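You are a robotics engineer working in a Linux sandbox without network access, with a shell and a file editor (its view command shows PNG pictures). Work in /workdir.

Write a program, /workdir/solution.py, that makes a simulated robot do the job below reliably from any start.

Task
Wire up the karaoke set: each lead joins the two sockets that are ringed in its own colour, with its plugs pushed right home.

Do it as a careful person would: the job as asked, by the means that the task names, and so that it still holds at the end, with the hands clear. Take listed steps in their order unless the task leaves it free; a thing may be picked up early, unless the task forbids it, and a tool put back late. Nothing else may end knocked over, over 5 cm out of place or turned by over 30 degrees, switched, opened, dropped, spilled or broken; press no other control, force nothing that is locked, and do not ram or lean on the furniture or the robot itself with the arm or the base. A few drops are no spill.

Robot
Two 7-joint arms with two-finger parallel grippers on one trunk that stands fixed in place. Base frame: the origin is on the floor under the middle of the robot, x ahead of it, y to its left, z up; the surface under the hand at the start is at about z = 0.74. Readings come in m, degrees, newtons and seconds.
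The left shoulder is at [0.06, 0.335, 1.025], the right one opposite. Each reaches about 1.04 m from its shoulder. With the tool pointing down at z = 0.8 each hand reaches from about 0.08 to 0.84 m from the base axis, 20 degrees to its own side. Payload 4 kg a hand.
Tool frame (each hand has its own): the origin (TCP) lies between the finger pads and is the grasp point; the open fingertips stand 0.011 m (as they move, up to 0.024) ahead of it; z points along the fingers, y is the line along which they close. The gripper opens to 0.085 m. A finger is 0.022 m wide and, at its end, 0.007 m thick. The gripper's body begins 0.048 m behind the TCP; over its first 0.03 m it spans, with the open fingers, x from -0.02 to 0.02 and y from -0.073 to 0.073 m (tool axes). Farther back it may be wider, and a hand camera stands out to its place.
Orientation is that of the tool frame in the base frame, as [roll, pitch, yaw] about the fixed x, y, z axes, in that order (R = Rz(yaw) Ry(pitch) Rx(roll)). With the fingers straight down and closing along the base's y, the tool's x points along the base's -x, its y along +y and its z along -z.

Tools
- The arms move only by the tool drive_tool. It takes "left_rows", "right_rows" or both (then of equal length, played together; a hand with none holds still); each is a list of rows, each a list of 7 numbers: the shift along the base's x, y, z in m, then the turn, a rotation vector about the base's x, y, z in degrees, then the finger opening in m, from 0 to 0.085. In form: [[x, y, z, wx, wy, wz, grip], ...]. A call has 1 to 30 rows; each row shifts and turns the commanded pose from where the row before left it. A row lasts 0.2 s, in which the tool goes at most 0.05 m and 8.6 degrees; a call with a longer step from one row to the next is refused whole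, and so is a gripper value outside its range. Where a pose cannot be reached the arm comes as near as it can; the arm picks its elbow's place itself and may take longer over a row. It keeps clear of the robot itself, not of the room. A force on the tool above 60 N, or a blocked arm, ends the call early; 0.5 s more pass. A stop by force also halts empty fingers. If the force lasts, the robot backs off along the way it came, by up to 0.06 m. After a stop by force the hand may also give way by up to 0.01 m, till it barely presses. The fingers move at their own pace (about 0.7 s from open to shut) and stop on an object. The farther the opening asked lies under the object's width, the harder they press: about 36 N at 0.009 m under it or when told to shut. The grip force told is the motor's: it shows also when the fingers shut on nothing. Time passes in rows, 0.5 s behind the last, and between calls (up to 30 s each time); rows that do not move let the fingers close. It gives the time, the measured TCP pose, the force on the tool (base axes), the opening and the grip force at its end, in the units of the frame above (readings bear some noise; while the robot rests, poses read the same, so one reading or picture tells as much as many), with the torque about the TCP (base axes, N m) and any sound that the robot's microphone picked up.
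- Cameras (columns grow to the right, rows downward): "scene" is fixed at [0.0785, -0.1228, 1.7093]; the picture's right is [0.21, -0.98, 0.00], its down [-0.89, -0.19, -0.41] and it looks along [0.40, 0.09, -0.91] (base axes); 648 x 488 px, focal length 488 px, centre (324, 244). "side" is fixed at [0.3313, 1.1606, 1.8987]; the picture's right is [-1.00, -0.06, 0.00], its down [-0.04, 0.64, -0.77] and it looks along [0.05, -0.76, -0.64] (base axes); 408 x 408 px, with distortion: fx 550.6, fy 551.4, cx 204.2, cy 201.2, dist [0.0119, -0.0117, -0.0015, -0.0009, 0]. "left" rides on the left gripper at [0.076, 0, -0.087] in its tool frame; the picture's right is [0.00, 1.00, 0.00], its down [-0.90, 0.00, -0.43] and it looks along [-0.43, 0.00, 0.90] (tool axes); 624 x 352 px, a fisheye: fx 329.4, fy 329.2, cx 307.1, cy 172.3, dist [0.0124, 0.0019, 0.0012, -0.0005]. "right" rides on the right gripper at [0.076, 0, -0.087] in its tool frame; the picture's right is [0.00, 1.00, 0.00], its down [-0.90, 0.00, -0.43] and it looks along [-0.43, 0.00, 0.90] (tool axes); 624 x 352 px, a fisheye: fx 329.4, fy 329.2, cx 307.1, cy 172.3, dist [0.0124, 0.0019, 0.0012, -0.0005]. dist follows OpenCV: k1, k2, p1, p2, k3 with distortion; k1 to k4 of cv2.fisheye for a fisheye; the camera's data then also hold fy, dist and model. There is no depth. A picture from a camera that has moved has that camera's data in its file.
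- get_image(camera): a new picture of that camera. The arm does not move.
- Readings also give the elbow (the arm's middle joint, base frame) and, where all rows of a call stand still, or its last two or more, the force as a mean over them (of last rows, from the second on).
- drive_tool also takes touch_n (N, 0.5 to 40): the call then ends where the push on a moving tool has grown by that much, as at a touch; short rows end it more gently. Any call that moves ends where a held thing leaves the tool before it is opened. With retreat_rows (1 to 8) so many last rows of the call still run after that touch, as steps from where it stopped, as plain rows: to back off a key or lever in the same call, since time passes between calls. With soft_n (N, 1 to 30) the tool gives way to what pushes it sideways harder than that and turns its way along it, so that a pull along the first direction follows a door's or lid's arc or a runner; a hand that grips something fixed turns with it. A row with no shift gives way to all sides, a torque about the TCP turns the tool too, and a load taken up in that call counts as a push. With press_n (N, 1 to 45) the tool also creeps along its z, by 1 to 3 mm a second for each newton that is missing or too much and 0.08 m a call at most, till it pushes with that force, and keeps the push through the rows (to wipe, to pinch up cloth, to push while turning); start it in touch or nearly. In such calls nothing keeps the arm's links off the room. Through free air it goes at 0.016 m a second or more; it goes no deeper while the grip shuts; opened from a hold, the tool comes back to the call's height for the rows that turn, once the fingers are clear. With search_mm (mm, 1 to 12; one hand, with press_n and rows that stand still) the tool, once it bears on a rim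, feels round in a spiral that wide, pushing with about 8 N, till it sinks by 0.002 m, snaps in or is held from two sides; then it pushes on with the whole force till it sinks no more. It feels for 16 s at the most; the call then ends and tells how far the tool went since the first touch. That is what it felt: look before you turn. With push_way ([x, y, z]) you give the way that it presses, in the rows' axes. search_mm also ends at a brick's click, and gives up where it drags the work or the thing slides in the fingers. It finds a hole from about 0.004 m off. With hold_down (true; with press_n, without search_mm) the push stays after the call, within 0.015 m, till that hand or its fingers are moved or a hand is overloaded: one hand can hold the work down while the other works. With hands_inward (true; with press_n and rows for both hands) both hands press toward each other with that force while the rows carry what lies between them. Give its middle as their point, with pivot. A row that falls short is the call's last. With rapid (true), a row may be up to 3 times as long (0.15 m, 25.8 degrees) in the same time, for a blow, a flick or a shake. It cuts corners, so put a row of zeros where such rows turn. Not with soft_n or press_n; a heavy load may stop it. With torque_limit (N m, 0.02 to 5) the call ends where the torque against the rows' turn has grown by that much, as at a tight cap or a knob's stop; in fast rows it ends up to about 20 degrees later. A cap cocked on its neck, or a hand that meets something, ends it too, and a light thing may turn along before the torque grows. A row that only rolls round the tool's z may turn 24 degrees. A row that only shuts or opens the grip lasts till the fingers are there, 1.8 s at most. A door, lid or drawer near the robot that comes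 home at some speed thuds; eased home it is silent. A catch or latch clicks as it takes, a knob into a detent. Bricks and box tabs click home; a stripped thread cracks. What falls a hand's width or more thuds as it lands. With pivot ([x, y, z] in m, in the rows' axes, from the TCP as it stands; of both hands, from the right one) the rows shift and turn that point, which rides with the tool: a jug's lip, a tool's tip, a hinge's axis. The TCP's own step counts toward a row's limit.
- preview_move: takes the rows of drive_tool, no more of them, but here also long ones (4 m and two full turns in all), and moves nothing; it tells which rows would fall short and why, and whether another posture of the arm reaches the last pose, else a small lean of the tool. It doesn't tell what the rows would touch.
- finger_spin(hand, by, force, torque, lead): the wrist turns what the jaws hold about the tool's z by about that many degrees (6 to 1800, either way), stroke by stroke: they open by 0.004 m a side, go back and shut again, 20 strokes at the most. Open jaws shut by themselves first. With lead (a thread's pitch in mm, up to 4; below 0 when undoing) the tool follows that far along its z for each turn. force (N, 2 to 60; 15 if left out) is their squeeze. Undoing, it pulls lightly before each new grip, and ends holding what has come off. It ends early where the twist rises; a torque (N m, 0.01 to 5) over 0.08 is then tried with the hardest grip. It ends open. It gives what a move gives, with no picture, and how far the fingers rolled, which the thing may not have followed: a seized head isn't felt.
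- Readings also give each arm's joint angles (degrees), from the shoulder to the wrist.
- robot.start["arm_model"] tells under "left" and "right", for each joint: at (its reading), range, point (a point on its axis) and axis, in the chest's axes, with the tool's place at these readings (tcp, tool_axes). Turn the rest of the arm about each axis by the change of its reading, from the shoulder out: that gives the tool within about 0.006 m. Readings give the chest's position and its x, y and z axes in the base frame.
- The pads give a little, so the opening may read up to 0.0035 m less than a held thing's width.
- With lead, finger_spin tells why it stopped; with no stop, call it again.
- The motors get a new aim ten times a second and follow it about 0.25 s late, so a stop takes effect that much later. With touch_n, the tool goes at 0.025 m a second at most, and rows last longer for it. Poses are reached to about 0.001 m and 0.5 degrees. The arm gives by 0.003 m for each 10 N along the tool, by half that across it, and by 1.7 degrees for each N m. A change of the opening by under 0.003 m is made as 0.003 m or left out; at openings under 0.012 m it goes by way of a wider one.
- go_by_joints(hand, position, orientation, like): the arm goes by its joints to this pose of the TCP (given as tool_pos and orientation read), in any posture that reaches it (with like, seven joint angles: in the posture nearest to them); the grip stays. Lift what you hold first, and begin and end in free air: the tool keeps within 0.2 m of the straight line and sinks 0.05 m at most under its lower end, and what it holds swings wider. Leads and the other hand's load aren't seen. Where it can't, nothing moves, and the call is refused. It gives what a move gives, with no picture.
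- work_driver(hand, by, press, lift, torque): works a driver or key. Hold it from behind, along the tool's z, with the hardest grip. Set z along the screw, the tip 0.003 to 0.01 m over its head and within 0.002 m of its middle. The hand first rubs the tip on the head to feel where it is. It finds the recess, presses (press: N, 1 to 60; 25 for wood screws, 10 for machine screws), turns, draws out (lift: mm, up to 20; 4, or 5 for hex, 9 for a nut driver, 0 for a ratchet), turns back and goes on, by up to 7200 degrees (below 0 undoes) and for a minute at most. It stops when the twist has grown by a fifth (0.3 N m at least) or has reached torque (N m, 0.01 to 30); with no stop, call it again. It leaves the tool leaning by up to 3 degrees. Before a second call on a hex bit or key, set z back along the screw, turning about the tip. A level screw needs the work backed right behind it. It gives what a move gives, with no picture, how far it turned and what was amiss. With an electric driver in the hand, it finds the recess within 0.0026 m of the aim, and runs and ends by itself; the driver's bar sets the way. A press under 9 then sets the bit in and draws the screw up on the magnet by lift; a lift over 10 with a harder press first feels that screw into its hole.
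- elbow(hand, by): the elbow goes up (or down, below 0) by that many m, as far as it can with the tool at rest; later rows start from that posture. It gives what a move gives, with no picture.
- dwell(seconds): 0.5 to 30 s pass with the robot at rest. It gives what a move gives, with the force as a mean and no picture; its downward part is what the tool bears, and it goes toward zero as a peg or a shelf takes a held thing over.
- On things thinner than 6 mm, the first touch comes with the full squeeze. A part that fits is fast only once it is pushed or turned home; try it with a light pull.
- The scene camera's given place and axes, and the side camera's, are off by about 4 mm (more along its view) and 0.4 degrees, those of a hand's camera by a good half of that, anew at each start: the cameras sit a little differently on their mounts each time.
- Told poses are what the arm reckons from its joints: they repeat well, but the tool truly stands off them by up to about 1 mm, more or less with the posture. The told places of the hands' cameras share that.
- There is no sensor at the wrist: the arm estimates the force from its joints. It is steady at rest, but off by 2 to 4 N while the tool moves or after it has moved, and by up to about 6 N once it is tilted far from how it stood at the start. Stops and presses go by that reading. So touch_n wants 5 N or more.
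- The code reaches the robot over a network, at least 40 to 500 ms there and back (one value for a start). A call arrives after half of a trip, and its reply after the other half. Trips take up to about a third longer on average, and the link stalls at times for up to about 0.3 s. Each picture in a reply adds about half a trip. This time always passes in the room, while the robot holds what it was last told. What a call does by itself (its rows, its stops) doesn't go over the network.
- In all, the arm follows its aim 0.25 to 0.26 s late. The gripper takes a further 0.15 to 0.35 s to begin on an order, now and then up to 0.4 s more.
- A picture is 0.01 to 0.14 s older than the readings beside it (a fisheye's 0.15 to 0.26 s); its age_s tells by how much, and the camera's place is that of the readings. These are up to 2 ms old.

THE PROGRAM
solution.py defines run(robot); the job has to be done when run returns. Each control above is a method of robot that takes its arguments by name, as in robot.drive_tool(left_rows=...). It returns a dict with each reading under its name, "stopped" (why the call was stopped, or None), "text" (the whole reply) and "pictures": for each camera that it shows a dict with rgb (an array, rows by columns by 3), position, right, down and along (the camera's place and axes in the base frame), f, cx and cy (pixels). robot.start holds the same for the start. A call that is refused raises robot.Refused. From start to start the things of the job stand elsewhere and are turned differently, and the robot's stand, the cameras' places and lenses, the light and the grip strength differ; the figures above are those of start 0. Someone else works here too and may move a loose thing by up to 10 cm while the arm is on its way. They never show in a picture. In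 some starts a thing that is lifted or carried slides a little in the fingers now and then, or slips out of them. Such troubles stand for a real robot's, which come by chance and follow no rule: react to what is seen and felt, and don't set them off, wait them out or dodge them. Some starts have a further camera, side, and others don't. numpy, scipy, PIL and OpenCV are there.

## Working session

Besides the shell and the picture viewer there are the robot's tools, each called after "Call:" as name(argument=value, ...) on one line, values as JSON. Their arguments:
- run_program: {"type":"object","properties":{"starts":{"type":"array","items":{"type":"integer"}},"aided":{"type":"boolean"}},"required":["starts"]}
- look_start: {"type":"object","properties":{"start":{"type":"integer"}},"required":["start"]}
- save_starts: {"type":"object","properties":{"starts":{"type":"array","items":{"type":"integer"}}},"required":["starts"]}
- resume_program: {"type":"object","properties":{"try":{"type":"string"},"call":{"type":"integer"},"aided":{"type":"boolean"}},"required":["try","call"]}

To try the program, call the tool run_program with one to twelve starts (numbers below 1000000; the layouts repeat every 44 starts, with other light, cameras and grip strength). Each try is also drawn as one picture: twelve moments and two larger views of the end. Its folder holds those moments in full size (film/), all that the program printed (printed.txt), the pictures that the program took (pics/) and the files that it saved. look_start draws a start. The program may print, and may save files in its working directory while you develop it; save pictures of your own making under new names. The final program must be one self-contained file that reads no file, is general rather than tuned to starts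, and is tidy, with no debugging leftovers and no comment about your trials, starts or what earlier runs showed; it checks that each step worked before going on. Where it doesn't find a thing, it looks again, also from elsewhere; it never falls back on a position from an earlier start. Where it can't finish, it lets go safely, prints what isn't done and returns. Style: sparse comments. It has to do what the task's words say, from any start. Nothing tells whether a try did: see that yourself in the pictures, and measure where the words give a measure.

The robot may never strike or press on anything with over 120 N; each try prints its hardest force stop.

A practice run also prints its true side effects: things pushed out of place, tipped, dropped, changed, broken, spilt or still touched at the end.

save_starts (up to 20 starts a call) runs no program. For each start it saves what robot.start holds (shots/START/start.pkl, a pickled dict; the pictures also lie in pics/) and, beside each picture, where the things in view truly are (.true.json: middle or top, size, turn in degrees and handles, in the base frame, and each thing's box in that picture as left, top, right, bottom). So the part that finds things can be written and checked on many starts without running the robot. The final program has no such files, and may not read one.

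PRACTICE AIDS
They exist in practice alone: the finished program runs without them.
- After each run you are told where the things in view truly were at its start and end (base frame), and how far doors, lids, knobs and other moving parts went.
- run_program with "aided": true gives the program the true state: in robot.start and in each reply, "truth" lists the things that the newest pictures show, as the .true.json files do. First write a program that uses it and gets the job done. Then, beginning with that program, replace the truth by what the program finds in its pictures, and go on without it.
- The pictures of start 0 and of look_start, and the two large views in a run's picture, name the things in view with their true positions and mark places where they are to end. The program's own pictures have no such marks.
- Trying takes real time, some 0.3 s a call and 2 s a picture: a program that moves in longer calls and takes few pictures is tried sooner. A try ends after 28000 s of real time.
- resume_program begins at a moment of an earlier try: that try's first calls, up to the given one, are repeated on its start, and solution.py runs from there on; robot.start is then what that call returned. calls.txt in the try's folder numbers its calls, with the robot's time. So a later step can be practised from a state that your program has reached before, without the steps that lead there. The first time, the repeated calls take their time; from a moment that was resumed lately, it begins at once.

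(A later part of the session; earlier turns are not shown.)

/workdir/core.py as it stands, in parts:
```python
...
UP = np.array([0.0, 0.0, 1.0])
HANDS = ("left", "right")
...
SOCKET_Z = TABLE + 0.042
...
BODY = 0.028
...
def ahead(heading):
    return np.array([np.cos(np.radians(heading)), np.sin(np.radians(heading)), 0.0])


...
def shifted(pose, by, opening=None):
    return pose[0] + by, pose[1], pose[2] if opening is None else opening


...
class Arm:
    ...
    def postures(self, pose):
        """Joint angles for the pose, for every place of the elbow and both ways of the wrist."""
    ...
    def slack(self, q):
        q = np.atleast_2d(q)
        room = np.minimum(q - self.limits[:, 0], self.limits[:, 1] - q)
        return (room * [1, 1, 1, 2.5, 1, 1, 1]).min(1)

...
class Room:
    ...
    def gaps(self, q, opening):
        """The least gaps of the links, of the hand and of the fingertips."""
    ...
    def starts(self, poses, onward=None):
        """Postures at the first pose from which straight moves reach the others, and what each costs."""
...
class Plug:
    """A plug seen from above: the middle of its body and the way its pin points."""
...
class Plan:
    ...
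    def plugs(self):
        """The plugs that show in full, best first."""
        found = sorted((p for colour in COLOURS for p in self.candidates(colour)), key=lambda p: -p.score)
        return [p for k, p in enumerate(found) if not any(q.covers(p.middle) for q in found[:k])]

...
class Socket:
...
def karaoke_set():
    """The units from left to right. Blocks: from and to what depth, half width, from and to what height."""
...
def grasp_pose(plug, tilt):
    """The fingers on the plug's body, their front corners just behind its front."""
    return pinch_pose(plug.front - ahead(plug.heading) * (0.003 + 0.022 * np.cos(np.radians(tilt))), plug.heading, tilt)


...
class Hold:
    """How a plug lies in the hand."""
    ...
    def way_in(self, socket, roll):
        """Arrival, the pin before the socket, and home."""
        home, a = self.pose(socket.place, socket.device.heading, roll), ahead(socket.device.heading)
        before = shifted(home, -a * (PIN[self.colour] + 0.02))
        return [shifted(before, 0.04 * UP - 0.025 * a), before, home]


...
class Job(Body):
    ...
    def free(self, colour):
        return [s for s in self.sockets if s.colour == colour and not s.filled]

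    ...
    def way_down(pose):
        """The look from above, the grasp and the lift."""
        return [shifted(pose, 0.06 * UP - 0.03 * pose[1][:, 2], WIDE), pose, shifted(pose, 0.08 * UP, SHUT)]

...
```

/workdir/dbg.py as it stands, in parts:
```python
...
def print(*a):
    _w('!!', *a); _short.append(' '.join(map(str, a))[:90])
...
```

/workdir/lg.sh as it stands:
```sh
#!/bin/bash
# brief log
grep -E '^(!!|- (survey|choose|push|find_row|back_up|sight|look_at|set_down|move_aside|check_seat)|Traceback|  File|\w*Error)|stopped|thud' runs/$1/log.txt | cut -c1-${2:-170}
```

```bash
cd /workdir; cat src/e_bot.py src/f_job.py
```

```text
# ---------------------------------------------------------------- moving

class Body:
    """The robot's readings and its moves among the things it knows of."""

    def __init__(self, robot):
        self.robot, self.read = robot, dict(robot.start)
        chest = np.array(self.read["chest position"]), np.array(self.read["chest axes"])
        self.arms = {hand: Arm(self.read["arm_model"][hand], *chest) for hand in HANDS}
        self.opening = dict.fromkeys(HANDS, WIDE)
        self.skew = dict.fromkeys(HANDS, 0.0)
        self.random = np.random.default_rng(0)
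        self.devices, self.face = [], 0.58
        self.wall = (self.arms["right"].balls(self.joints("right"), WIDE)[0, :, 1] - RADII).min() - 0.02

    def call(self, tool, **arguments):
        try:
            reply = getattr(self.robot, tool)(**arguments)
        except self.robot.Refused as refusal:
            raise Setback(f"{tool} was refused: {refusal}")
        self.read.update(reply)
        return reply

    def pose(self, hand):
        axes = Rotation.from_euler("xyz", self.read[hand + "_orientation"], degrees=True).as_matrix()
        return np.array(self.read[hand + "_tool_pos"]), axes, self.opening[hand]

    def joints(self, hand):
        return np.array(self.read[hand + "_joint angles"])

    def force(self, hand):
        return np.array(self.read[hand + "_ft_force"])

    def width(self, hand):
        return self.read[hand + "_grip_width"]

    def holds(self, hand):
        return self.opening[hand] == SHUT and self.width(hand) > 0.002

    def look(self, hand):
        view = View(self.call("get_image", camera=hand)["pictures"][hand], self.opening[hand] == WIDE)
        view.eye += self.skew[hand] * view.axes[0]
        return view

    def room(self, hand, without=None):
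        other = HANDS[1 - HANDS.index(hand)]
        boxes = [box for device in self.devices if device is not without for box in device.boxes()]
        if not self.devices:
            boxes = [(np.array([self.face + 0.27, 0, TABLE]), 0.0, np.array([0.3, 1.0, 0.26]))]
        return Room(self.arms[hand], boxes, self.wall, self.arms[other].balls(self.joints(other), self.opening[other])[0])

    def drive(self, hand, steps, **options):
        """Runs steps (shift, turn, opening) and returns the last reply."""
        rows = [[*map(float, shift), *map(float, spin), float(opening)] for shift, spin, opening in steps]
        for k in range(0, len(rows), 30):
            self.opening[hand] = rows[k:k + 30][-1][6]
            reply = self.call("drive_tool", **{hand + "_rows": rows[k:k + 30]}, **options)
            if reply["stopped"]:
                break
        return reply

    def line(self, hand, *poses, step=0.03, **options):
        """Goes straight from pose to pose; returns why it stopped early, if it did."""
        path = [self.pose(hand)]
        for pose in poses:
            path += between(path[-1], pose, step, 6.0)
        return self.drive(hand, [(b[0] - a[0], turn_between(a[1], b[1]), b[2]) for a, b in zip(path, path[1:])], **options)["stopped"]

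    def grip(self, hand, opening):
        self.drive(hand, [(np.zeros(3), np.zeros(3), opening)] * 3)

    def hop(self, hand, q, pose=None):
        """Goes straight by the joints; in halves where the robot refuses the whole swing."""
        start, carrying = self.joints(hand), self.holds(hand)
        place, axes = pose[:2] if pose else (v[0] for v in self.arms[hand].fk(q)[:2])
        angles = Rotation.from_matrix(axes).as_euler("xyz", degrees=True)
        try:
            stopped = self.call("go_by_joints", hand=hand, position=place.tolist(), orientation=angles.tolist(), like=q.tolist())["stopped"]
        except Setback:
            if np.abs(q - start).max() < 15:
                raise
            self.hop(hand, (start + q) / 2)
            return self.hop(hand, q, pose)
        if stopped or carrying and not self.holds(hand):
            raise Setback(f"the {hand} arm stopped on its way: {stopped}")

    def travel(self, hand, ways, without=None, leash=None):
        """Goes to the start of the easiest of the ways (poses, cost), and returns its number."""
        room, onward = self.room(hand), self.room(hand, without)
        found = [(cost + extra, k, q) for k, (poses, extra) in enumerate(ways) for q, cost in zip(*room.starts(poses, onward))]
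        if not found:
            raise Setback(f"the {hand} arm cannot get there")
        found.sort(key=lambda f: f[0] + np.linalg.norm(f[2] - self.joints(hand)) / 100)
        costs, numbers, goals = (np.array(column) for column in zip(*found[:24]))
        carrying = self.holds(hand)
        margins = (0.025, 0.025, 0.06 if carrying else 0.03)
        path, k = room.route(self.joints(hand), goals, costs, self.opening[hand], margins, leash, self.random)
        if path is None:
            raise Setback(f"the {hand} arm finds no free way")
        for q in path[:-1]:
            self.hop(hand, q)
        arrival = ways[numbers[k]][0][0]
        self.hop(hand, path[-1], arrival)
        if abs(arrival[2] - self.opening[hand]) > 0.002:
            self.grip(hand, arrival[2])
        return int(numbers[k])


# ---------------------------------------------------------------- the job

class Job(Body):
    def __init__(self, robot):
        super().__init__(robot)
        self.middle, self.edge = 0.0, 0.15
        self.plans = []
        self.held = dict.fromkeys(HANDS)

    @property
    def sockets(self):
        return [socket for device in self.devices for socket in device.sockets]

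    def perch(self, hand, nudge=(0.0, 0.0, 0.0)):
        """Takes the hand up to where it is out of the way and its camera looks over the table."""
        y = self.middle + 0.17 if hand == "left" else max(self.middle - 0.25, self.wall + 0.15)
        ways = [([view_pose(np.array([self.face - 0.23, y, TABLE]) + nudge, heading, elevation, height)],
                 abs(heading) / 10 + abs(elevation - 90) / 6 + (0.48 - height) / 0.03)
                for heading in (0, -25 if hand == "left" else 25) for elevation in (90, 102) for height in (0.48, 0.42)]
        if min(np.linalg.norm(way[0][0] - self.pose(hand)[0]) for way, _ in ways) > 0.004 or self.opening[hand] != WIDE:
            self.travel(hand, ways)

    # ------------------------------------------------------------ finding

    def find_row(self):
        """Finds the eight sockets and sorts them into the units of the row."""
        for hand in HANDS:
            self.take_bearings(View(self.robot.start["pictures"][hand]))
        rings = []
        for nudge in ((0.0, 0.0, 0.0), (0.06, 0.08, 0.0), (-0.04, -0.06, 0.0)):
            for hand in HANDS:
                y = max(self.wall + 0.55, -0.1) if hand == "left" else self.wall + 0.23
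                target = np.array([self.face - 0.05, y, SOCKET_Z]) + nudge
                self.travel(hand, [([view_pose(target, heading, elevation, 0.38)], abs(heading) / 8 + abs(elevation - 66) / 6)
                                   for heading in (-20, 0, 20) for elevation in (60, 66, 74, 82)])
                view = self.look(hand)
                rings += [(score * (1.0 - abs(place[1] - view.eye[1])), colour, place, view) for score, colour, place in self.take_bearings(view)]
            if self.sort_rings(rings):
                return
        raise Setback("the sockets were not all found")

    def take_bearings(self, view):
        """Notes where the row stands and where the table ends, and returns the rings in view."""
        rings = view.rings((0.4, -0.65), (0.85, 0.45))
        clear = [place[0] for score, _, place in rings if score > 0.6]
        if len(clear) > 2:
            self.face = float(np.percentile(clear, 70))
        if view.eye[1] < 0:
            self.wall = Plan(view, (self.face - 0.28, -0.8), (self.face - 0.07, view.eye[1] + 0.1), TABLE, 0.002).edge(1, 0.3) or self.wall
        return rings

    def sort_rings(self, rings):
        best = []
        for ring in sorted(rings, key=lambda r: -r[0]):
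            if all(np.linalg.norm(ring[2] - r[2]) > 0.035 for r in best) and sum(r[1] == ring[1] for r in best) < 2:
                best.append(ring)
        if len(best) < 8:
            return False
        best.sort(key=lambda r: -r[2][1])
        devices = karaoke_set()
        for device in devices:
            own = [best.pop(0) for _ in device.offsets]
            device.sockets = [Socket(device, ring[1], offset) for ring, offset in zip(own, device.offsets)]
            device.locate(own[0][3], [(socket, ring[2]) for socket, ring in zip(device.sockets, own)])
            if any(np.linalg.norm(socket.place - ring[2]) > 0.01 for socket, ring in zip(device.sockets, own)):
                return False
        self.devices = devices
        self.face, self.middle = max(d.place[0] for d in devices[1:3]), devices[1].place[1]
        return True

    def sight(self, view, device, doubt):
        """Locates a unit anew if the view shows its free sockets."""
        rings = []
        for socket in device.sockets:
            found = [] if socket.filled else view.rings(socket.place - doubt, socket.place + doubt)
            found = [place for score, colour, place in found if colour == socket.colour and score > 0.6
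                     and all(np.linalg.norm(place - s.place) > 0.015 for s in self.sockets if s.device is not device)]
            rings += [(socket, place) for place in found[:1]]
        if rings:
            device.locate(view, rings)
        return len(rings)

    def survey(self, nudge):
        """The loose plugs, as both hands see them from above."""
        plugs, self.plans = [], []
        for hand in HANDS:
            self.perch(hand, nudge)
        for hand in HANDS:
            view = self.look(hand)
            if hand == "left":
                self.edge = Plan(view, (0.1, view.eye[1] - 0.25), (self.face - 0.07, view.eye[1] + 0.1), TABLE, 0.002).edge(0, 0.65) or self.edge
            plan = Plan(view, (self.edge - 0.03, max(self.wall, view.eye[1] - 0.42)), (self.face + 0.02, view.eye[1] + 0.42), TABLE + 0.007)
            self.plans.append(plan)
            for plug in self.loose(plan):
                plug.plan, plug.rank = plan, plug.score - 0.3 * abs(plug.middle[1] - view.eye[1])
                plugs.append(plug)
        plugs.sort(key=lambda p: -p.rank)
        plugs = [p for k, p in enumerate(plugs) if p.score > 0.5 and all(np.linalg.norm(p.middle - q.middle) > 0.014 for q in plugs[:k])]
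        return [p for colour in COLOURS for p in [q for q in plugs if q.colour == colour][:len(self.free(colour))]]

    def loose(self, plan):
        seated = [(s.colour, plan.view.onto(s.place - BODY / 2 * ahead(s.device.heading), plan.z)) for s in self.sockets if s.filled]
        return [p for p in plan.plugs() if p.middle[0] > self.edge - 0.005 and not any(d.hides(p.middle) for d in self.devices)
                and all(colour != p.colour or np.linalg.norm(p.middle - place) > 0.018 for colour, place in seated)]

    def free(self, colour):
        return [s for s in self.sockets if s.colour == colour and not s.filled]

    # ------------------------------------------------------------ backing the units

    def back_up(self, device):
        """Slides a unit square against the rail behind the row, which then takes the push of the plugs."""
        hand = "left" if device.place[1] > self.middle - 0.05 else "right"
        pushed = False
        for _ in range(5):
            self.travel(hand, [([view_pose(device.place, heading, elevation, distance)], abs(heading) / 10 + abs(elevation - 58) / 8 + distance / 0.05)
                               for heading in (-20, 0, 20) for elevation in (58, 68, 78) for distance in (0.22, 0.28)])
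            view = self.look(hand)
            if not self.sight(view, device, 0.07):
                raise Setback(f"the {device.name} is not where it was")
            if abs(device.heading) < 1.5 and (pushed or self.face - device.place[0] < 0.002):
                break
            poses = device.push_path(self.face + DEPTH)
            self.travel(hand, [(poses, 0)], without=device)
            self.line(hand, poses[1])
            self.line(hand, *poses[2:-1], step=0.006, touch_n=32)
            self.line(hand, shifted(self.pose(hand), (poses[-1][0][0] - self.pose(hand)[0][0] + 0.03) * ahead(0)), step=0.005, touch_n=22)
            place, axes, opening = self.pose(hand)
            device.place[:2], device.heading = place[:2] + 0.02 * ahead(0)[:2], 0.0
            self.line(hand, (place - 0.03 * ahead(0), axes, opening), (place - 0.04 * ahead(0) + 0.05 * UP, axes, opening))
            pushed = True
        device.backed = True
        if abs(device.heading) < 2.0:
            device.heading = 0.0

    # ------------------------------------------------------------ picking

    @staticmethod
    def clutter(plan, plug):
        """How much of other cables lies on the plug or where the fingers come down."""
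        zone = both(strip(-0.018, 0.012, 0.0, 0.022))
        beyond = np.abs(zone[:, 1]) > RADIUS[plug.colour] + 0.004
        return float(sum((plan.read(colour, plug.pose, zone[beyond] if colour == plug.colour else zone) > 0.4).sum() for colour in COLOURS)) / len(zone)

    @staticmethod
    def way_down(pose):
        """The look from above, the grasp and the lift."""
        return [shifted(pose, 0.06 * UP - 0.03 * pose[1][:, 2], WIDE), pose, shifted(pose, 0.08 * UP, SHUT)]

    def choose(self, plug):
        """The easiest hand, tilt and socket for the plug, if there is one."""
        sockets = sorted(self.free(plug.colour), key=lambda s: s.place @ ahead(plug.heading))
        best = (np.inf, None)
        for hand in HANDS:
            room = self.room(hand)
            for tilt in (45, 35, 22, 52):
                pose = grasp_pose(plug, tilt)
                grasp = room.starts(self.way_down(pose))[1].min(initial=np.inf) + abs(tilt - 45) / 15
                for k, socket in enumerate(sockets):
                    for roll in (0, -20, 20):
                        cost = grasp + 4 * k + abs(roll) / 10
                        if cost < best[0]:
                            cost += room.starts(Hold(plug, pose).way_in(socket, roll))[1].min(initial=np.inf)
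                            best = min(best, (cost, (hand, tilt, socket)), key=lambda b: b[0])
        return best[1]

    def look_at(self, hand, plug, tilt):
        """Goes over the plug and finds it again from close by."""
        for _ in range(3):
            self.travel(hand, [(self.way_down(grasp_pose(plug, tilt)), 0)])
            plan = Plan(self.look(hand), plug.middle - 0.13, plug.middle + 0.13, TABLE + RADIUS[plug.colour], 0.0007)
            near = [p for p in self.loose(plan) if p.colour == plug.colour and p.score > 0.45]
            if not near:
                raise Setback(f"the {plug.colour} plug is not where it was")
            found = min(near, key=lambda p: np.linalg.norm(p.middle - plug.middle))
            same = np.linalg.norm(found.middle - plug.middle) < 0.02 and abs(wrap(found.heading - plug.heading)) < 15
            plug, plug.plan = found, plan
            if same:
                return plug
        raise Setback(f"the {plug.colour} plug does not lie still")

    def pinch(self, hand, pose):
        """Comes down on the table and shuts the fingers."""
        self.line(hand, shifted(pose, 0.04 * UP), shifted(pose, 0.014 * UP))
        self.line(hand, pose, step=0.005, touch_n=9)
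        if self.pose(hand)[0][2] > pose[0][2] + 0.0025:
            raise Setback("the fingers came down on something")
        self.grip(hand, SHUT)

    def pick(self, hand, plug, tilt):
        plug = self.look_at(hand, plug, tilt)
        self.pinch(hand, grasp_pose(plug, tilt))
        if abs(self.width(hand) - 2 * RADIUS[plug.colour]) > 0.002:
            raise Setback(f"the fingers did not get the {plug.colour} plug alone")
        hold = self.held[hand] = Hold(plug, self.pose(hand))
        self.skew[hand] = self.look(hand).finger_offset()
        self.line(hand, shifted(self.pose(hand), 0.08 * UP), step=0.02)
        if not self.holds(hand):
            raise Setback(f"the {plug.colour} plug slipped out")
        return hold

    def mate(self, colour):
        """Where the lead's other end is plugged in, if it is."""
        return next((s.place for s in self.sockets if s.colour == colour and s.filled), None)

    def set_down(self, hand, away=0.0):
        """Lays the held plug on a free spot where it can be taken well."""
        hold, (place, axes, _) = self.held[hand], self.pose(hand)
        front, heading = place + axes @ hold.offset, heading_of(axes[:, 0]) + hold.flip
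        mate, goal = self.mate(hold.colour), np.mean([s.place for s in self.free(hold.colour)], 0)
        spots = grid(np.arange(self.face - 0.1, self.edge + 0.06, -0.02), np.arange(self.wall + 0.1, self.middle + 0.25, 0.02), span(90, 30))
        zone = both(strip(-0.05, 0.02, 0.0, 0.03, 0.004))
        shown = [plan.read("shown", spots, zone).mean(1) for plan in self.plans]
        crowd = np.max([sum(plan.read(c, spots, zone).mean(1) * (0.3 if c == hold.colour else 1) for c in COLOURS) for plan in self.plans], 0)
        far = np.linalg.norm(spots[:, :2] - front[:2], axis=1)
        cost = 60 * crowd + 3 * (1 - np.max(shown, 0)) + 8 * far + 50 * np.maximum(away - far, 0) + 3 * np.linalg.norm(spots[:, :2] - goal[:2], axis=1)
        cost += np.abs(wrap(spots[:, 2] - heading)) / 120 + np.abs(spots[:, 2] + (50 if hand == "left" else -50)) / 150
        if mate is not None:
            cost += 100 * np.maximum(np.linalg.norm(spots[:, :2] - mate[:2], axis=1) - 0.28, 0)
        room, ways = self.room(hand), []
        for k in np.argsort(cost)[:60]:
            plug = Plug(hold.colour, np.r_[spots[k, :2], TABLE + RADIUS[hold.colour]], spots[k, 2], 1.0)
            pose = hold.pose(plug.front, plug.heading)
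            poses = [shifted(pose, 0.06 * UP), pose, shifted(pose, 0.07 * UP, AJAR)]
            if len(ways) < 3 and len(room.starts(poses)[0]) and self.choose(plug):
                ways.append((poses, cost[k]))
        _, down, up = ways[self.travel(hand, ways, leash=mate)][0]
        self.line(hand, shifted(down, 0.012 * UP))
        self.line(hand, shifted(down, 0.001 * UP), step=0.005, touch_n=8)
        self.grip(hand, AJAR)
        self.line(hand, up)

    # ------------------------------------------------------------ plugging

    def push(self, hand, home, way, most):
        """Pushes along the line to the home pose, undoing the arm's sag, till the plug snaps in; then eases off."""
        zero, aim = self.force(hand) @ way, self.pose(hand)
        snapped, push = False, 0.0
        for _ in range(40):
            place, axes, opening = self.pose(hand)
            left = (home[0] - place) @ way
            if snapped or push > most or left < -0.004:
                break
            shift = home[0] - place - left * way + way * (0.003 if push > 2 or left < 0.016 else 0.005)
            spin = turn_between(axes, home[1])
            aim = aim[0] + shift, turn(spin, 1.0) @ aim[1], opening
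            reply = self.drive(hand, [(shift, spin, opening), (0 * shift, 0 * spin, opening)])
            snapped = "heard:" in reply["text"] and any(word in reply["text"].split("heard:")[1].split("\n")[0] for word in ("snap", "click"))
            push = zero - self.force(hand) @ way
        place, axes, opening = self.pose(hand)
        shift, spin = 0.85 * (place - aim[0]), 0.85 * turn_between(aim[1], axes)
        self.drive(hand, [(shift / 2, spin / 2, opening)] * 2)
        return snapped

    def push_from_behind(self, hand, socket, hold, roll):
        """Takes the half-seated plug by its relief, so that the fingertips bear on the back of its body."""
        way = ahead(socket.device.heading)
        axes = hand_axes(socket.device.heading, hold.tilt, roll)
        home = socket.place - BODY * way - axes @ [0.011, 0, 0.024], axes, SHUT
        start = shifted(home, -0.009 * way - 0.003 * UP, 0.024)
        self.grip(hand, 0.024)
        self.line(hand, start, step=0.01)
        self.grip(hand, SHUT)
        return self.push(hand, home, way, 48)

    def plug_in(self, hand, hold, socket):
        rolls = (0, -12, 12, -24, 24)
        roll = rolls[self.travel(hand, [(hold.way_in(socket, r), abs(r) / 10) for r in rolls], leash=self.mate(socket.colour))]
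        self.line(hand, hold.way_in(socket, roll)[1], step=0.015)
        found = [place for _, colour, place in self.look(hand).rings(socket.place - 0.02, socket.place + 0.02) if colour == socket.colour]
        if not found:
            raise Setback(f"{socket} is not where it was")
        socket.device.place += found[0] - socket.place
        way = ahead(socket.device.heading)
        _, before, home = hold.way_in(socket, roll)
        self.line(hand, shifted(before, 0.012 * way), step=0.006)
        socket.filled = self.push(hand, home, way, 36) or self.push_from_behind(hand, socket, hold, roll)
        self.grip(hand, AJAR)
        self.line(hand, shifted(self.pose(hand), 0.03 * UP - 0.005 * way), shifted(self.pose(hand), 0.06 * UP - 0.03 * way), step=0.015)
        self.grip(hand, WIDE)
        self.look(hand)
        if not socket.filled:
            raise Setback(f"the plug did not go home in {socket}")

    # ------------------------------------------------------------ all of it

    def let_go(self):
        for hand in HANDS:
            if self.holds(hand) and self.pose(hand)[0][2] > TABLE + 0.04:
                try:
                    self.line(hand, shifted(self.pose(hand), max(0, TABLE + 0.1 - self.pose(hand)[0][2]) * UP))
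                    self.set_down(hand)
                except Setback as setback:
                    print(setback)
            place, axes, _ = self.pose(hand)
            if self.opening[hand] == SHUT:
                self.grip(hand, AJAR)
            if place[2] < TABLE + 0.1:
                self.line(hand, shifted(self.pose(hand), 0.06 * UP - 0.02 * axes[:, 2]))

    def next_step(self, setbacks):
        if not self.devices:
            self.find_row()
        for device in self.devices:
            if not device.backed and (abs(device.heading) > 1.0 or self.face - device.place[0] > 0.003):
                for hand in HANDS:
                    self.perch(hand)
                self.back_up(device)
        plugs = self.survey(self.random.uniform(-0.04, 0.04, 3) * [1, 1, 0] * min(setbacks, 1))
        plugs.sort(key=lambda p: (self.clutter(p.plan, p) > 0.01, len(self.free(p.colour)), -p.middle[0]))
        for plug in plugs:
            choice = self.choose(plug)
            if choice:
                hand, tilt, socket = choice
                return self.plug_in(hand, self.pick(hand, plug, tilt), socket)
        raise Setback("no plug can be taken")

    def work(self):
        setbacks = 0
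        while setbacks < 4 and not (self.devices and all(s.filled for s in self.sockets)):
            try:
                self.next_step(setbacks)
                setbacks = 0
            except Setback as setback:
                print(setback)
                setbacks += 1
                self.let_go()
        for hand in HANDS:
            self.perch(hand)
        for socket in self.sockets:
            if not socket.filled:
                print(f"Not done: {socket} is still empty.")


def run(robot):
    Job(robot).work()
```

View /workdir/start0/pics/000_scene.png

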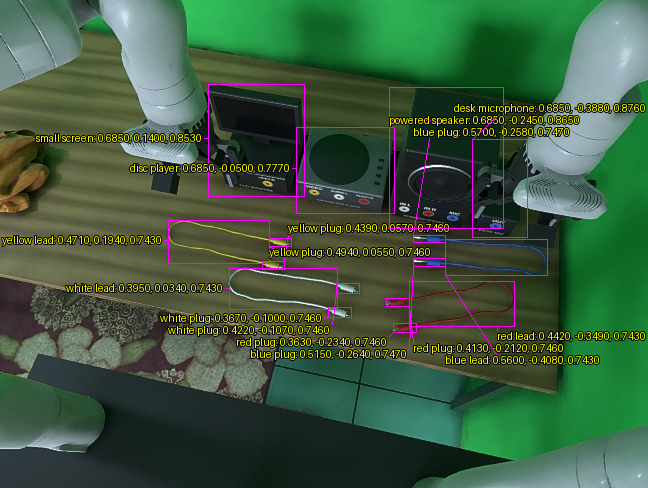

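```bash
cd /workdir; ls runs | tail -8; ls runs/016_start0; ./lg.sh 016_start0 260; cat data.py; cat mont.py; nproc; free -g
```

```text
010_start8
011_start0
012_start0
013_start0
014_start0
015_start0
016_start0
016_start1
calls.txt
film
film.png
log.pkl
log.txt
pics
printed.txt
solution.py
- find_row None [] cpu 2.9 ('[<screen [0.6102, 0.1402] h-0.4> <player [0.6094, -0.0488] h-0.1> <speaker [0.609, -0.2442] h0.2> <microphone [0.609, -0.3884] h0.8>]', 'wall', np.float64(-0.54), 'edge', 0.15) 
- survey [<yellow [0.4369, 0.0446] h-94 s0.75> <yellow [0.4912, 0.0426] h-94 s0.77> <white [0.3625, -0.1128] h-99 s0.84> <white [0.4165, -0.1193] h-100 s0.77> <red [0.3537, -0.2214] h115 s0.80> <red [0.4046, -0.2] h115 s0.77> <blue [0.5136, -0.2616] h97 s0.81>
- choose [left 45 <yellow@screen [0.61, 0.1102]>] [] cpu 0.1  
- look_at <yellow [0.4933, 0.0401] h-93 s0.93> [] cpu 0.2  
- push True [] cpu 0.0  
- survey [<yellow [0.4392, 0.0469] h-85 s0.77> <white [0.3624, -0.115] h-99 s0.86> <white [0.4163, -0.1206] h-100 s0.75> <red [0.3537, -0.2214] h115 s0.81> <red [0.4045, -0.1999] h115 s0.78> <blue [0.5136, -0.2615] h97 s0.80> <blue [0.5682, -0.255] h97 s0.76>]
- choose [left 45 <white@player [0.6094, -0.0488]>] [] cpu 0.2  
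- look_at <white [0.4188, -0.1217] h-98 s0.84> [] cpu 0.3  
- push True [] cpu 0.0  
- survey [<yellow [0.4398, 0.0464] h-86 s0.79> <white [0.3617, -0.12] h-95 s0.83> <red [0.3538, -0.2213] h115 s0.80> <red [0.4047, -0.2] h115 s0.78> <blue [0.5136, -0.2615] h97 s0.81> <blue [0.5682, -0.255] h97 s0.74>] [] cpu 1.7  
- choose [left 52 <white@speaker [0.6088, -0.1902]>] [] cpu 0.2  
- look_at <white [0.3632, -0.1212] h-94 s0.93> [] cpu 0.4  
- push True [] cpu 0.0  
- survey [<yellow [0.4392, 0.0437] h-83 s0.80> <red [0.3537, -0.2214] h115 s0.80> <red [0.4047, -0.1999] h115 s0.78> <blue [0.5136, -0.2615] h97 s0.80> <blue [0.5684, -0.2547] h97 s0.76>] [] cpu 1.5  
- choose [left 45 <yellow@player [0.609, 0.0042]>] [] cpu 0.1  
- look_at <yellow [0.4394, 0.0425] h-83 s0.95> [] cpu 0.1  
- push True [] cpu 0.0  
- survey [<red [0.3537, -0.2214] h115 s0.80> <red [0.4045, -0.1998] h115 s0.78> <blue [0.5136, -0.2615] h97 s0.81> <blue [0.5684, -0.2546] h97 s0.75>] [] cpu 1.6  
- choose [right 45 <red@speaker [0.609, -0.2478]>] [] cpu 0.1  
- look_at <red [0.4064, -0.1983] h114 s0.87> [] cpu 0.2  
- push True [] cpu 0.0  
- survey [<red [0.3533, -0.2175] h108 s0.79> <blue [0.5688, -0.2543] h97 s0.77>] [] cpu 2.2  
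- choose [right 35 <red@player [0.6097, -0.1061]>] [] cpu 0.1  
- look_at <red [0.3549, -0.2174] h107 s0.82> [] cpu 0.3  
- push True [] cpu 0.0  
- survey [<blue [0.5693, -0.2547] h97 s0.76> <blue [0.5141, -0.2615] h97 s0.76>] [] cpu 1.8  
- choose None [] cpu 0.0  
- choose None [] cpu 0.2  
!! no plug can be taken
- survey [<blue [0.5696, -0.2552] h97 s0.81> <blue [0.5134, -0.2618] h98 s0.76>] [] cpu 2.4  
- choose None [] cpu 0.0  
- choose None [] cpu 0.2  
!! no plug can be taken
- survey [<blue [0.5138, -0.262] h98 s0.79> <blue [0.5689, -0.2549] h98 s0.78>] [] cpu 1.8  
- choose None [] cpu 0.0  
- choose None [] cpu 0.1  
!! no plug can be taken
- survey [<blue [0.5698, -0.2542] h97 s0.80> <blue [0.5139, -0.2611] h98 s0.76>] [] cpu 2.3  
- choose None [] cpu 0.0  
- choose None [] cpu 0.1  
!! no plug can be taken
!! Not done: the blue socket of the speaker is still empty.
!! Not done: the blue socket of the microphone is still empty.
import pickle,glob,json,numpy as np
def ah(h): return np.array([np.cos(np.radians(h)),np.sin(np.radians(h)),0])
def pics(starts=True):
    out=[]
    for d in sorted(glob.glob('runs/010_start*')):
        L=pickle.load(open(d+'/log.pkl','rb'))
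        T=[]
        for l in L:
            for t in l[4] or []:
                if not any(u['name']==t['name'] and np.linalg.norm(np.subtract(u['centre'],t['centre']))<0.004 for u in T):T.append(t)
        for l in L: out.append((d.split('start')[1]+'_'+l[0],l[2],T))
    if starts:
      for s in range(30):
        T=[]
        for f in glob.glob(f'shots/{s}/pics/*.true.json'):
            d=json.load(open(f)); d=d['things'] if isinstance(d,dict) and 'things' in d else d
            for t in d:
                if not any(u['name']==t['name'] and np.linalg.norm(np.subtract(u['centre'],t['centre']))<0.004 for u in T):T.append(t)
        S=pickle.load(open(f'shots/{s}/start.pkl','rb'))
        for c in('left','right'): out.append((f's{s}_{c}',S['pictures'][c],T))
    return out
def plugs(T):
    out=[]
    for t in T:
        if t['name'].endswith(' plug'):
            col=t['name'][:-5];h=t['yaw']+(90 if col in('red','blue') else -90);L=t['size'][2];pin=.03 if col=='blue' else .01
            out.append((col,np.r_[t['centre'][:2],.74+t['size'][0]/2]+ah(h)*(L/2-pin),h))
    return out
SOCK={'small screen':[('yellow',-.03)],'disc player':[('yellow',.055),('white',0),('red',-.055)],'powered speaker':[('white',.054),('red',0),('blue',-.054)],'desk microphone':[('blue',0)]}
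def rings(T):
    out=[]
    for t in T:
        for col,o in SOCK.get(t['name'],[]):
            h=t['yaw']+90;out.append((col,np.r_[t['centre'][:2],.782]-.075*ah(h)+o*ah(h+90),h,t['name']))
    return out
import sys,pickle,numpy as np,cv2
def mont(ims,cols,path,labels=None):
    h=max(i.shape[0] for i in ims); w=max(i.shape[1] for i in ims)
    rows=(len(ims)+cols-1)//cols
    M=np.zeros((rows*h,cols*w,3),np.uint8)
    for k,i in enumerate(ims):
        i=np.ascontiguousarray(i).copy()
        if labels: cv2.putText(i,str(labels[k]),(4,16),0,0.55,(255,255,0),2)
        M[k//cols*h:k//cols*h+i.shape[0],k%cols*w:k%cols*w+i.shape[1]]=i
    cv2.imwrite(path,M[...,::-1])
if __name__=='__main__':
    for b in range(0,30,6):
        S=[pickle.load(open(f'shots/{s}/start.pkl','rb')) for s in range(b,b+6)]
        mont([s['pictures']['scene']['rgb'] for s in S],3,f'v/scene{b}.png',list(range(b,b+6)))
2
               total        used        free      shared  buff/cache   available
Mem:               3           0           3           0           0           3
Swap:              0           0           0
```

```bash
cd /workdir; cat > off.py <<'EOF'
import pickle,glob,json,numpy as np,data
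from core import *
np.set_printoptions(precision=3, suppress=True, linewidth=200)
class R:
    class Refused(Exception): pass
def truth(s):
    T=[]
    for f in glob.glob(f'shots/{s}/pics/*.true.json'):
        d=json.load(open(f)); d=d['things'] if isinstance(d,dict) and 'things' in d else d
        for t in d:
            if not any(u['name']==t['name'] and np.linalg.norm(np.subtract(u['centre'],t['centre']))<0.004 for u in T):T.append(t)
    return T
def job(s):
    r=R(); r.start=pickle.load(open(f'shots/{s}/start.pkl','rb')); j=Job(r); T=truth(s)
    D=karaoke_set(); N=dict(zip(data.SOCK,D))
    pl=[t for t in T if t['name']=='disc player'][0]
    sp=[t for t in T if t['name']=='powered speaker'][0]
    face=min((0.56,.61,.66,.71),key=lambda f:abs(f-max(pl['centre'][0],sp['centre'][0])+.075-0.01))
    yp=min((0,-.05,-.1),key=lambda y:abs(y-pl['centre'][1]))
    for n,d in N.items():
        t=[t for t in T if t['name']==n][0]
        d.place=np.array([face,t['centre'][1],SOCKET_Z]); d.heading=0.0
        d.sockets=[Socket(d,c,o) for c,o in data.SOCK[n]]
    j.devices=D; j.face=face; j.middle=yp; j.wall=yp-.487; j.edge=face-.304
    P=[Plug(c,f-ahead(h)*BODY/2,h,1) for c,f,h in data.plugs(T)]
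    return j,P
EOF
cat > t1.py <<'EOF'
from off import *
j,P=job(0)
room=j.room('right')
for p in P:
  if p.colour=='blue':
    print(p.middle,p.heading)
    for hand in HANDS:
      room=j.room(hand)
      for tilt in (52,45,35,22,10):
        pose=grasp_pose(p,tilt)
        g=room.starts(j.way_down(pose))[1].min(initial=np.inf)
        out=[]
        for s in j.free('blue'):
            out.append([round(room.starts(Hold(p,pose).way_in(s,r))[1].min(initial=np.inf),1) for r in (0,-20,20)])
        print(hand,tilt,round(g,1),out)
room=j.room('right')
for tilt in (45,22):
  pose=grasp_pose(p,tilt)
  for s in j.free('blue'):
    for w in Hold(p,pose).way_in(s,0):
        q=j.arms['right'].postures(w)
        l,h,t=room.gaps(q,0); sl=room.arm.slack(q)
        k=np.argmax(l)
        print(tilt,s,len(q),l[k],h[k],t[k],sl[k],q[k])
EOF
python t1.py
```

```text
[ 0.516 -0.274  0.747] 97.0
left 52 inf [[np.float64(0.1), np.float64(0.0), np.float64(inf)], [np.float64(inf), np.float64(0.1), np.float64(inf)]]
left 45 inf [[np.float64(2.3), np.float64(0.8), np.float64(inf)], [np.float64(inf), np.float64(0.5), np.float64(inf)]]
left 35 inf [[np.float64(inf), np.float64(inf), np.float64(inf)], [np.float64(inf), np.float64(inf), np.float64(inf)]]
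left 22 inf [[np.float64(inf), np.float64(inf), np.float64(inf)], [np.float64(inf), np.float64(inf), np.float64(inf)]]
left 10 inf [[np.float64(inf), np.float64(inf), np.float64(inf)], [np.float64(inf), np.float64(inf), np.float64(inf)]]
right 52 inf [[np.float64(inf), np.float64(inf), np.float64(inf)], [np.float64(inf), np.float64(inf), np.float64(inf)]]
right 45 inf [[np.float64(inf), np.float64(2.5), np.float64(inf)], [np.float64(inf), np.float64(inf), np.float64(inf)]]
right 35 inf [[np.float64(inf), np.float64(inf), np.float64(2.6)], [np.float64(0.3), np.float64(inf), np.float64(inf)]]
right 22 1.2 [[np.float64(inf), np.float64(inf), np.float64(inf)], [np.float64(inf), np.float64(inf), np.float64(inf)]]
right 10 1.5 [[np.float64(inf), np.float64(inf), np.float64(inf)], [np.float64(inf), np.float64(inf), np.float64(inf)]]
[ 0.571 -0.268  0.747] 97.0
left 52 inf [[np.float64(0.1), np.float64(0.0), np.float64(inf)], [np.float64(inf), np.float64(0.1), np.float64(inf)]]
left 45 inf [[np.float64(2.3), np.float64(0.8), np.float64(inf)], [np.float64(inf), np.float64(0.5), np.float64(inf)]]
left 35 inf [[np.float64(inf), np.float64(inf), np.float64(inf)], [np.float64(inf), np.float64(inf), np.float64(inf)]]
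left 22 inf [[np.float64(inf), np.float64(inf), np.float64(inf)], [np.float64(inf), np.float64(inf), np.float64(inf)]]
left 10 inf [[np.float64(inf), np.float64(inf), np.float64(inf)], [np.float64(inf), np.float64(inf), np.float64(inf)]]
right 52 inf [[np.float64(inf), np.float64(inf), np.float64(inf)], [np.float64(inf), np.float64(inf), np.float64(inf)]]
right 45 inf [[np.float64(inf), np.float64(2.5), np.float64(inf)], [np.float64(inf), np.float64(inf), np.float64(inf)]]
right 35 inf [[np.float64(inf), np.float64(inf), np.float64(2.6)], [np.float64(0.3), np.float64(inf), np.float64(inf)]]
right 22 inf [[np.float64(inf), np.float64(inf), np.float64(inf)], [np.float64(inf), np.float64(inf), np.float64(inf)]]
right 10 inf [[np.float64(inf), np.float64(inf), np.float64(inf)], [np.float64(inf), np.float64(inf), np.float64(inf)]]Traceback (most recent call last):
  File "/workdir/t1.py", line 23, in <module>
    k=np.argmax(l)
    return _wrapfunc(a, 'argmax', axis=axis, out=out, **kwds)
    return bound(*args, **kwds)
ValueError: attempt to get argmax of an empty sequence
```

```bash
cd /workdir; cat > t1.py <<'EOF'
from off import *
j,P=job(0)
p=[p for p in P if p.colour=='blue'][0]
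room=j.room('right'); print(room.arm.limits.T, j.wall)
for tilt in (45,35,22):
  pose=grasp_pose(p,tilt)
  for s in j.free('blue'):
    for w in Hold(p,pose).way_in(s,0):
        q=j.arms['right'].postures(w)
        if not len(q): print(tilt,s,'none'); continue
        l,h,t=room.gaps(q,0); sl=room.arm.slack(q)
        k=np.argmax(np.minimum(l,sl/200))
        print(tilt,s.device.name,len(q),'links %.3f hand %.3f tips %.3f slack %.1f'%(l[k],h[k],t[k],sl[k]),q[k].round(),w[0])
EOF
python t1.py
```

```text
[[-175. -126. -175.    2. -175. -117. -175.]
 [ 175.  126.  175.  145.  175.  117.  175.]] -0.537
45 the blue socket of the speaker none
45 speaker 59 links 0.042 hand 0.059 tips 0.038 slack 7.8 [ -17.   49.  -32.  142.  155.   58. -152.] [ 0.532 -0.299  0.8  ]
45 speaker 60 links 0.098 hand 0.009 tips 0.006 slack 24.9 [  43.   56.   54.  135. -148.   52.  124.] [ 0.582 -0.299  0.8  ]
45 microphone 16 links -0.130 hand 0.087 tips 0.078 slack 1.1 [ -54.   52.  -58.  145.  150.   52. -123.] [ 0.507 -0.388  0.84 ]
45 microphone 59 links 0.069 hand 0.059 tips 0.038 slack 7.7 [-13.  43.   0. 142.  12. -50.   1.] [ 0.532 -0.388  0.8  ]
45 microphone 59 links 0.089 hand 0.027 tips 0.006 slack 20.3 [   8.   45.   26.  134. -152.   47.  155.] [ 0.582 -0.388  0.8  ]
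35 speaker 60 links 0.121 hand 0.060 tips 0.075 slack 18.6 [ -4.  28. -13. 138. -25. -22.  21.] [ 0.509 -0.299  0.841]
35 speaker 60 links 0.122 hand 0.035 tips 0.038 slack 26.4 [ -2.  37. -10. 134. -19. -27.  16.] [ 0.534 -0.299  0.801]
35 speaker 61 links 0.072 hand -0.015 tips 0.006 slack 44.7 [  49.   59.   69.  127. -118.   50.   95.] [ 0.584 -0.299  0.801]
35 microphone 61 links 0.089 hand 0.084 tips 0.078 slack 18.3 [  -3.   28.   12.  137. -146.   23.  157.] [ 0.509 -0.388  0.841]
35 microphone 60 links 0.089 hand 0.061 tips 0.038 slack 22.5 [   3.   37.   20.  135. -145.   30.  153.] [ 0.534 -0.388  0.801]
35 microphone 61 links 0.089 hand 0.011 tips 0.006 slack 19.0 [  -3.   38.    9.  125. -149.   21.  156.] [ 0.584 -0.388  0.801]
22 speaker 62 links 0.113 hand 0.028 tips 0.074 slack 46.6 [ 53.  46.  74. 126. -83.  46.  73.] [ 0.513 -0.299  0.842]
22 speaker 62 links 0.084 hand 0.003 tips 0.037 slack 58.9 [-10.  36. -20. 121. -98. -14.  97.] [ 0.538 -0.299  0.802]
22 speaker 62 links 0.034 hand -0.041 tips 0.005 slack 67.0 [ -20.   43.  -36.  112. -104.  -26.  108.] [ 0.588 -0.299  0.802]
22 microphone 62 links 0.089 hand 0.054 tips 0.077 slack 18.1 [ -10.   26.   -1.  124.  157.   -9. -148.] [ 0.513 -0.388  0.842]
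22 microphone 62 links 0.089 hand 0.029 tips 0.037 slack 41.7 [  -9.   34.   -0.  121.  133.   -5. -125.] [ 0.538 -0.388  0.802]
22 microphone 62 links 0.059 hand -0.021 tips 0.005 slack 81.9 [ -2.  37.   9. 112. -45.  12.  51.] [ 0.588 -0.388  0.802]
```

```bash
cd /workdir; cat > t2.py <<'EOF'
from off import *
j,P=job(0)
p=Plug('blue',np.array([.4,0,.7475]),0,1)
for face in (.56,.61,.71):
 for yp in (0,-.1):
  for d,o in zip(j.devices,(.19,0,-.195,-.338)): d.place=np.array([face,yp+o,SOCKET_Z])
  j.wall=yp-.487
  for s in j.free('blue'):
    line=f'{face} {yp} {s.device.name[:3]} '
    for hand in HANDS:
      room=j.room(hand); line+=hand[0]+': '
      if hand=='right': room.other=room.other+[0,.3,0]
      else: room.other=room.other+[-.3,-.3,.2]
      for tilt in (22,28,35,40,45,52,60):
        pose=grasp_pose(p,tilt); o=''
        for r in (-36,-24,-12,0,12,24,36):
            w=Hold(p,pose).way_in(s,r); w[0]=shifted(w[1],.035*UP)
            c=room.starts(w)[1].min(initial=np.inf)
            o+='.' if c==np.inf else str(min(9,int(c)))
        line+=f'{tilt}[{o}] '
    print(line)
a=j.arms['right'];print(a.points, a.tcp)
EOF
python t2.py
```

```text
0.56 0 spe l: 22[.......] 28[.......] 35[.......] 40[....2..] 45[000000.] 52[000000.] 60[0000000] r: 22[.......] 28[.......] 35[......7] 40[.......] 45[00.....] 52[0......] 60[4......] 
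0.56 0 mic l: 22[.......] 28[.......] 35[..00...] 40[.200...] 45[0000...] 52[0000...] 60[0000...] r: 22[.......] 28[.......] 35[..3.5..] 40[.......] 45[.......] 52[.......] 60[.......] 
0.56 -0.1 spe l: 22[.......] 28[.......] 35[.......] 40[.......] 45[0000...] 52[0000...] 60[0000...] r: 22[.......] 28[.......] 35[.....04] 40[.....32] 45[......4] 52[.......] 60[.......] 
0.56 -0.1 mic l: 22[.......] 28[.......] 35[.......] 40[.2.....] 45[00.....] 52[00.....] 60[03.....] r: 22[.......] 28[.......] 35[..302..] 40[....2..] 45[....4..] 52[.......] 60[.......] 
0.61 0 spe l: 22[.......] 28[.......] 35[.......] 40[....2..] 45[00000..] 52[000000.] 60[0000000] r: 22[.......] 28[.......] 35[.....04] 40[....202] 45[0001233] 52[001....] 60[02.....] 
0.61 0 mic l: 22[.......] 28[.......] 35[..0....] 40[.20....] 45[0000...] 52[0000...] 60[0000...] r: 22[.......] 28[.......] 35[..002..] 40[.2001..] 45[00233..] 52[2......] 60[.......] 
0.61 -0.1 spe l: 22[.......] 28[.......] 35[.......] 40[.......] 45[000....] 52[0002...] 60[0000...] r: 22[.......] 28[.......] 35[.....04] 40[....202] 45[0122101] 52[2.....1] 60[.......] 
0.61 -0.1 mic l: 22[.......] 28[.......] 35[.......] 40[.......] 45[0......] 52[0......] 60[0......] r: 22[.......] 28[.......] 35[..002..] 40[.2001..] 45[22201..] 52[...71..] 60[.....4.] 
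0.71 0 spe l: 22[.......] 28[.......] 35[.......] 40[.......] 45[0000...] 52[00000..] 60[00000..] r: 22[.......] 28[.......] 35[.....04] 40[....202] 45[0000001] 52[0000000] 60[0000000] 
0.71 0 mic l: 22[.......] 28[.......] 35[.......] 40[.2.....] 45[00.....] 52[000....] 60[000....] r: 22[.......] 28[.......] 35[..002..] 40[.2001..] 45[00001..] 52[00000..] 60[000003.] 
0.71 -0.1 spe l: 22[.......] 28[.......] 35[.......] 40[.......] 45[00.....] 52[00.....] 60[00.....] r: 22[.......] 28[.......] 35[.....04] 40[....202] 45[0000001] 52[0000000] 60[0000000] 
0.71 -0.1 mic l: 22[.......] 28[.......] 35[.......] 40[.......] 45[.......] 52[.......] 60[.......] r: 22[.......] 28[.......] 35[..002..] 40[.2001..] 45[00001..] 52[00000..] 60[000003.] 
[[ 0.06  -0.33   0.896]
 [ 0.06  -0.335  1.025]
 [ 0.06  -0.342  1.235]
 [ 0.06  -0.335  1.445]
 [ 0.06  -0.329  1.654]
 [ 0.06  -0.329  1.76 ]
 [ 0.06  -0.329  1.927]] [ 0.06  -0.328  2.069]
```

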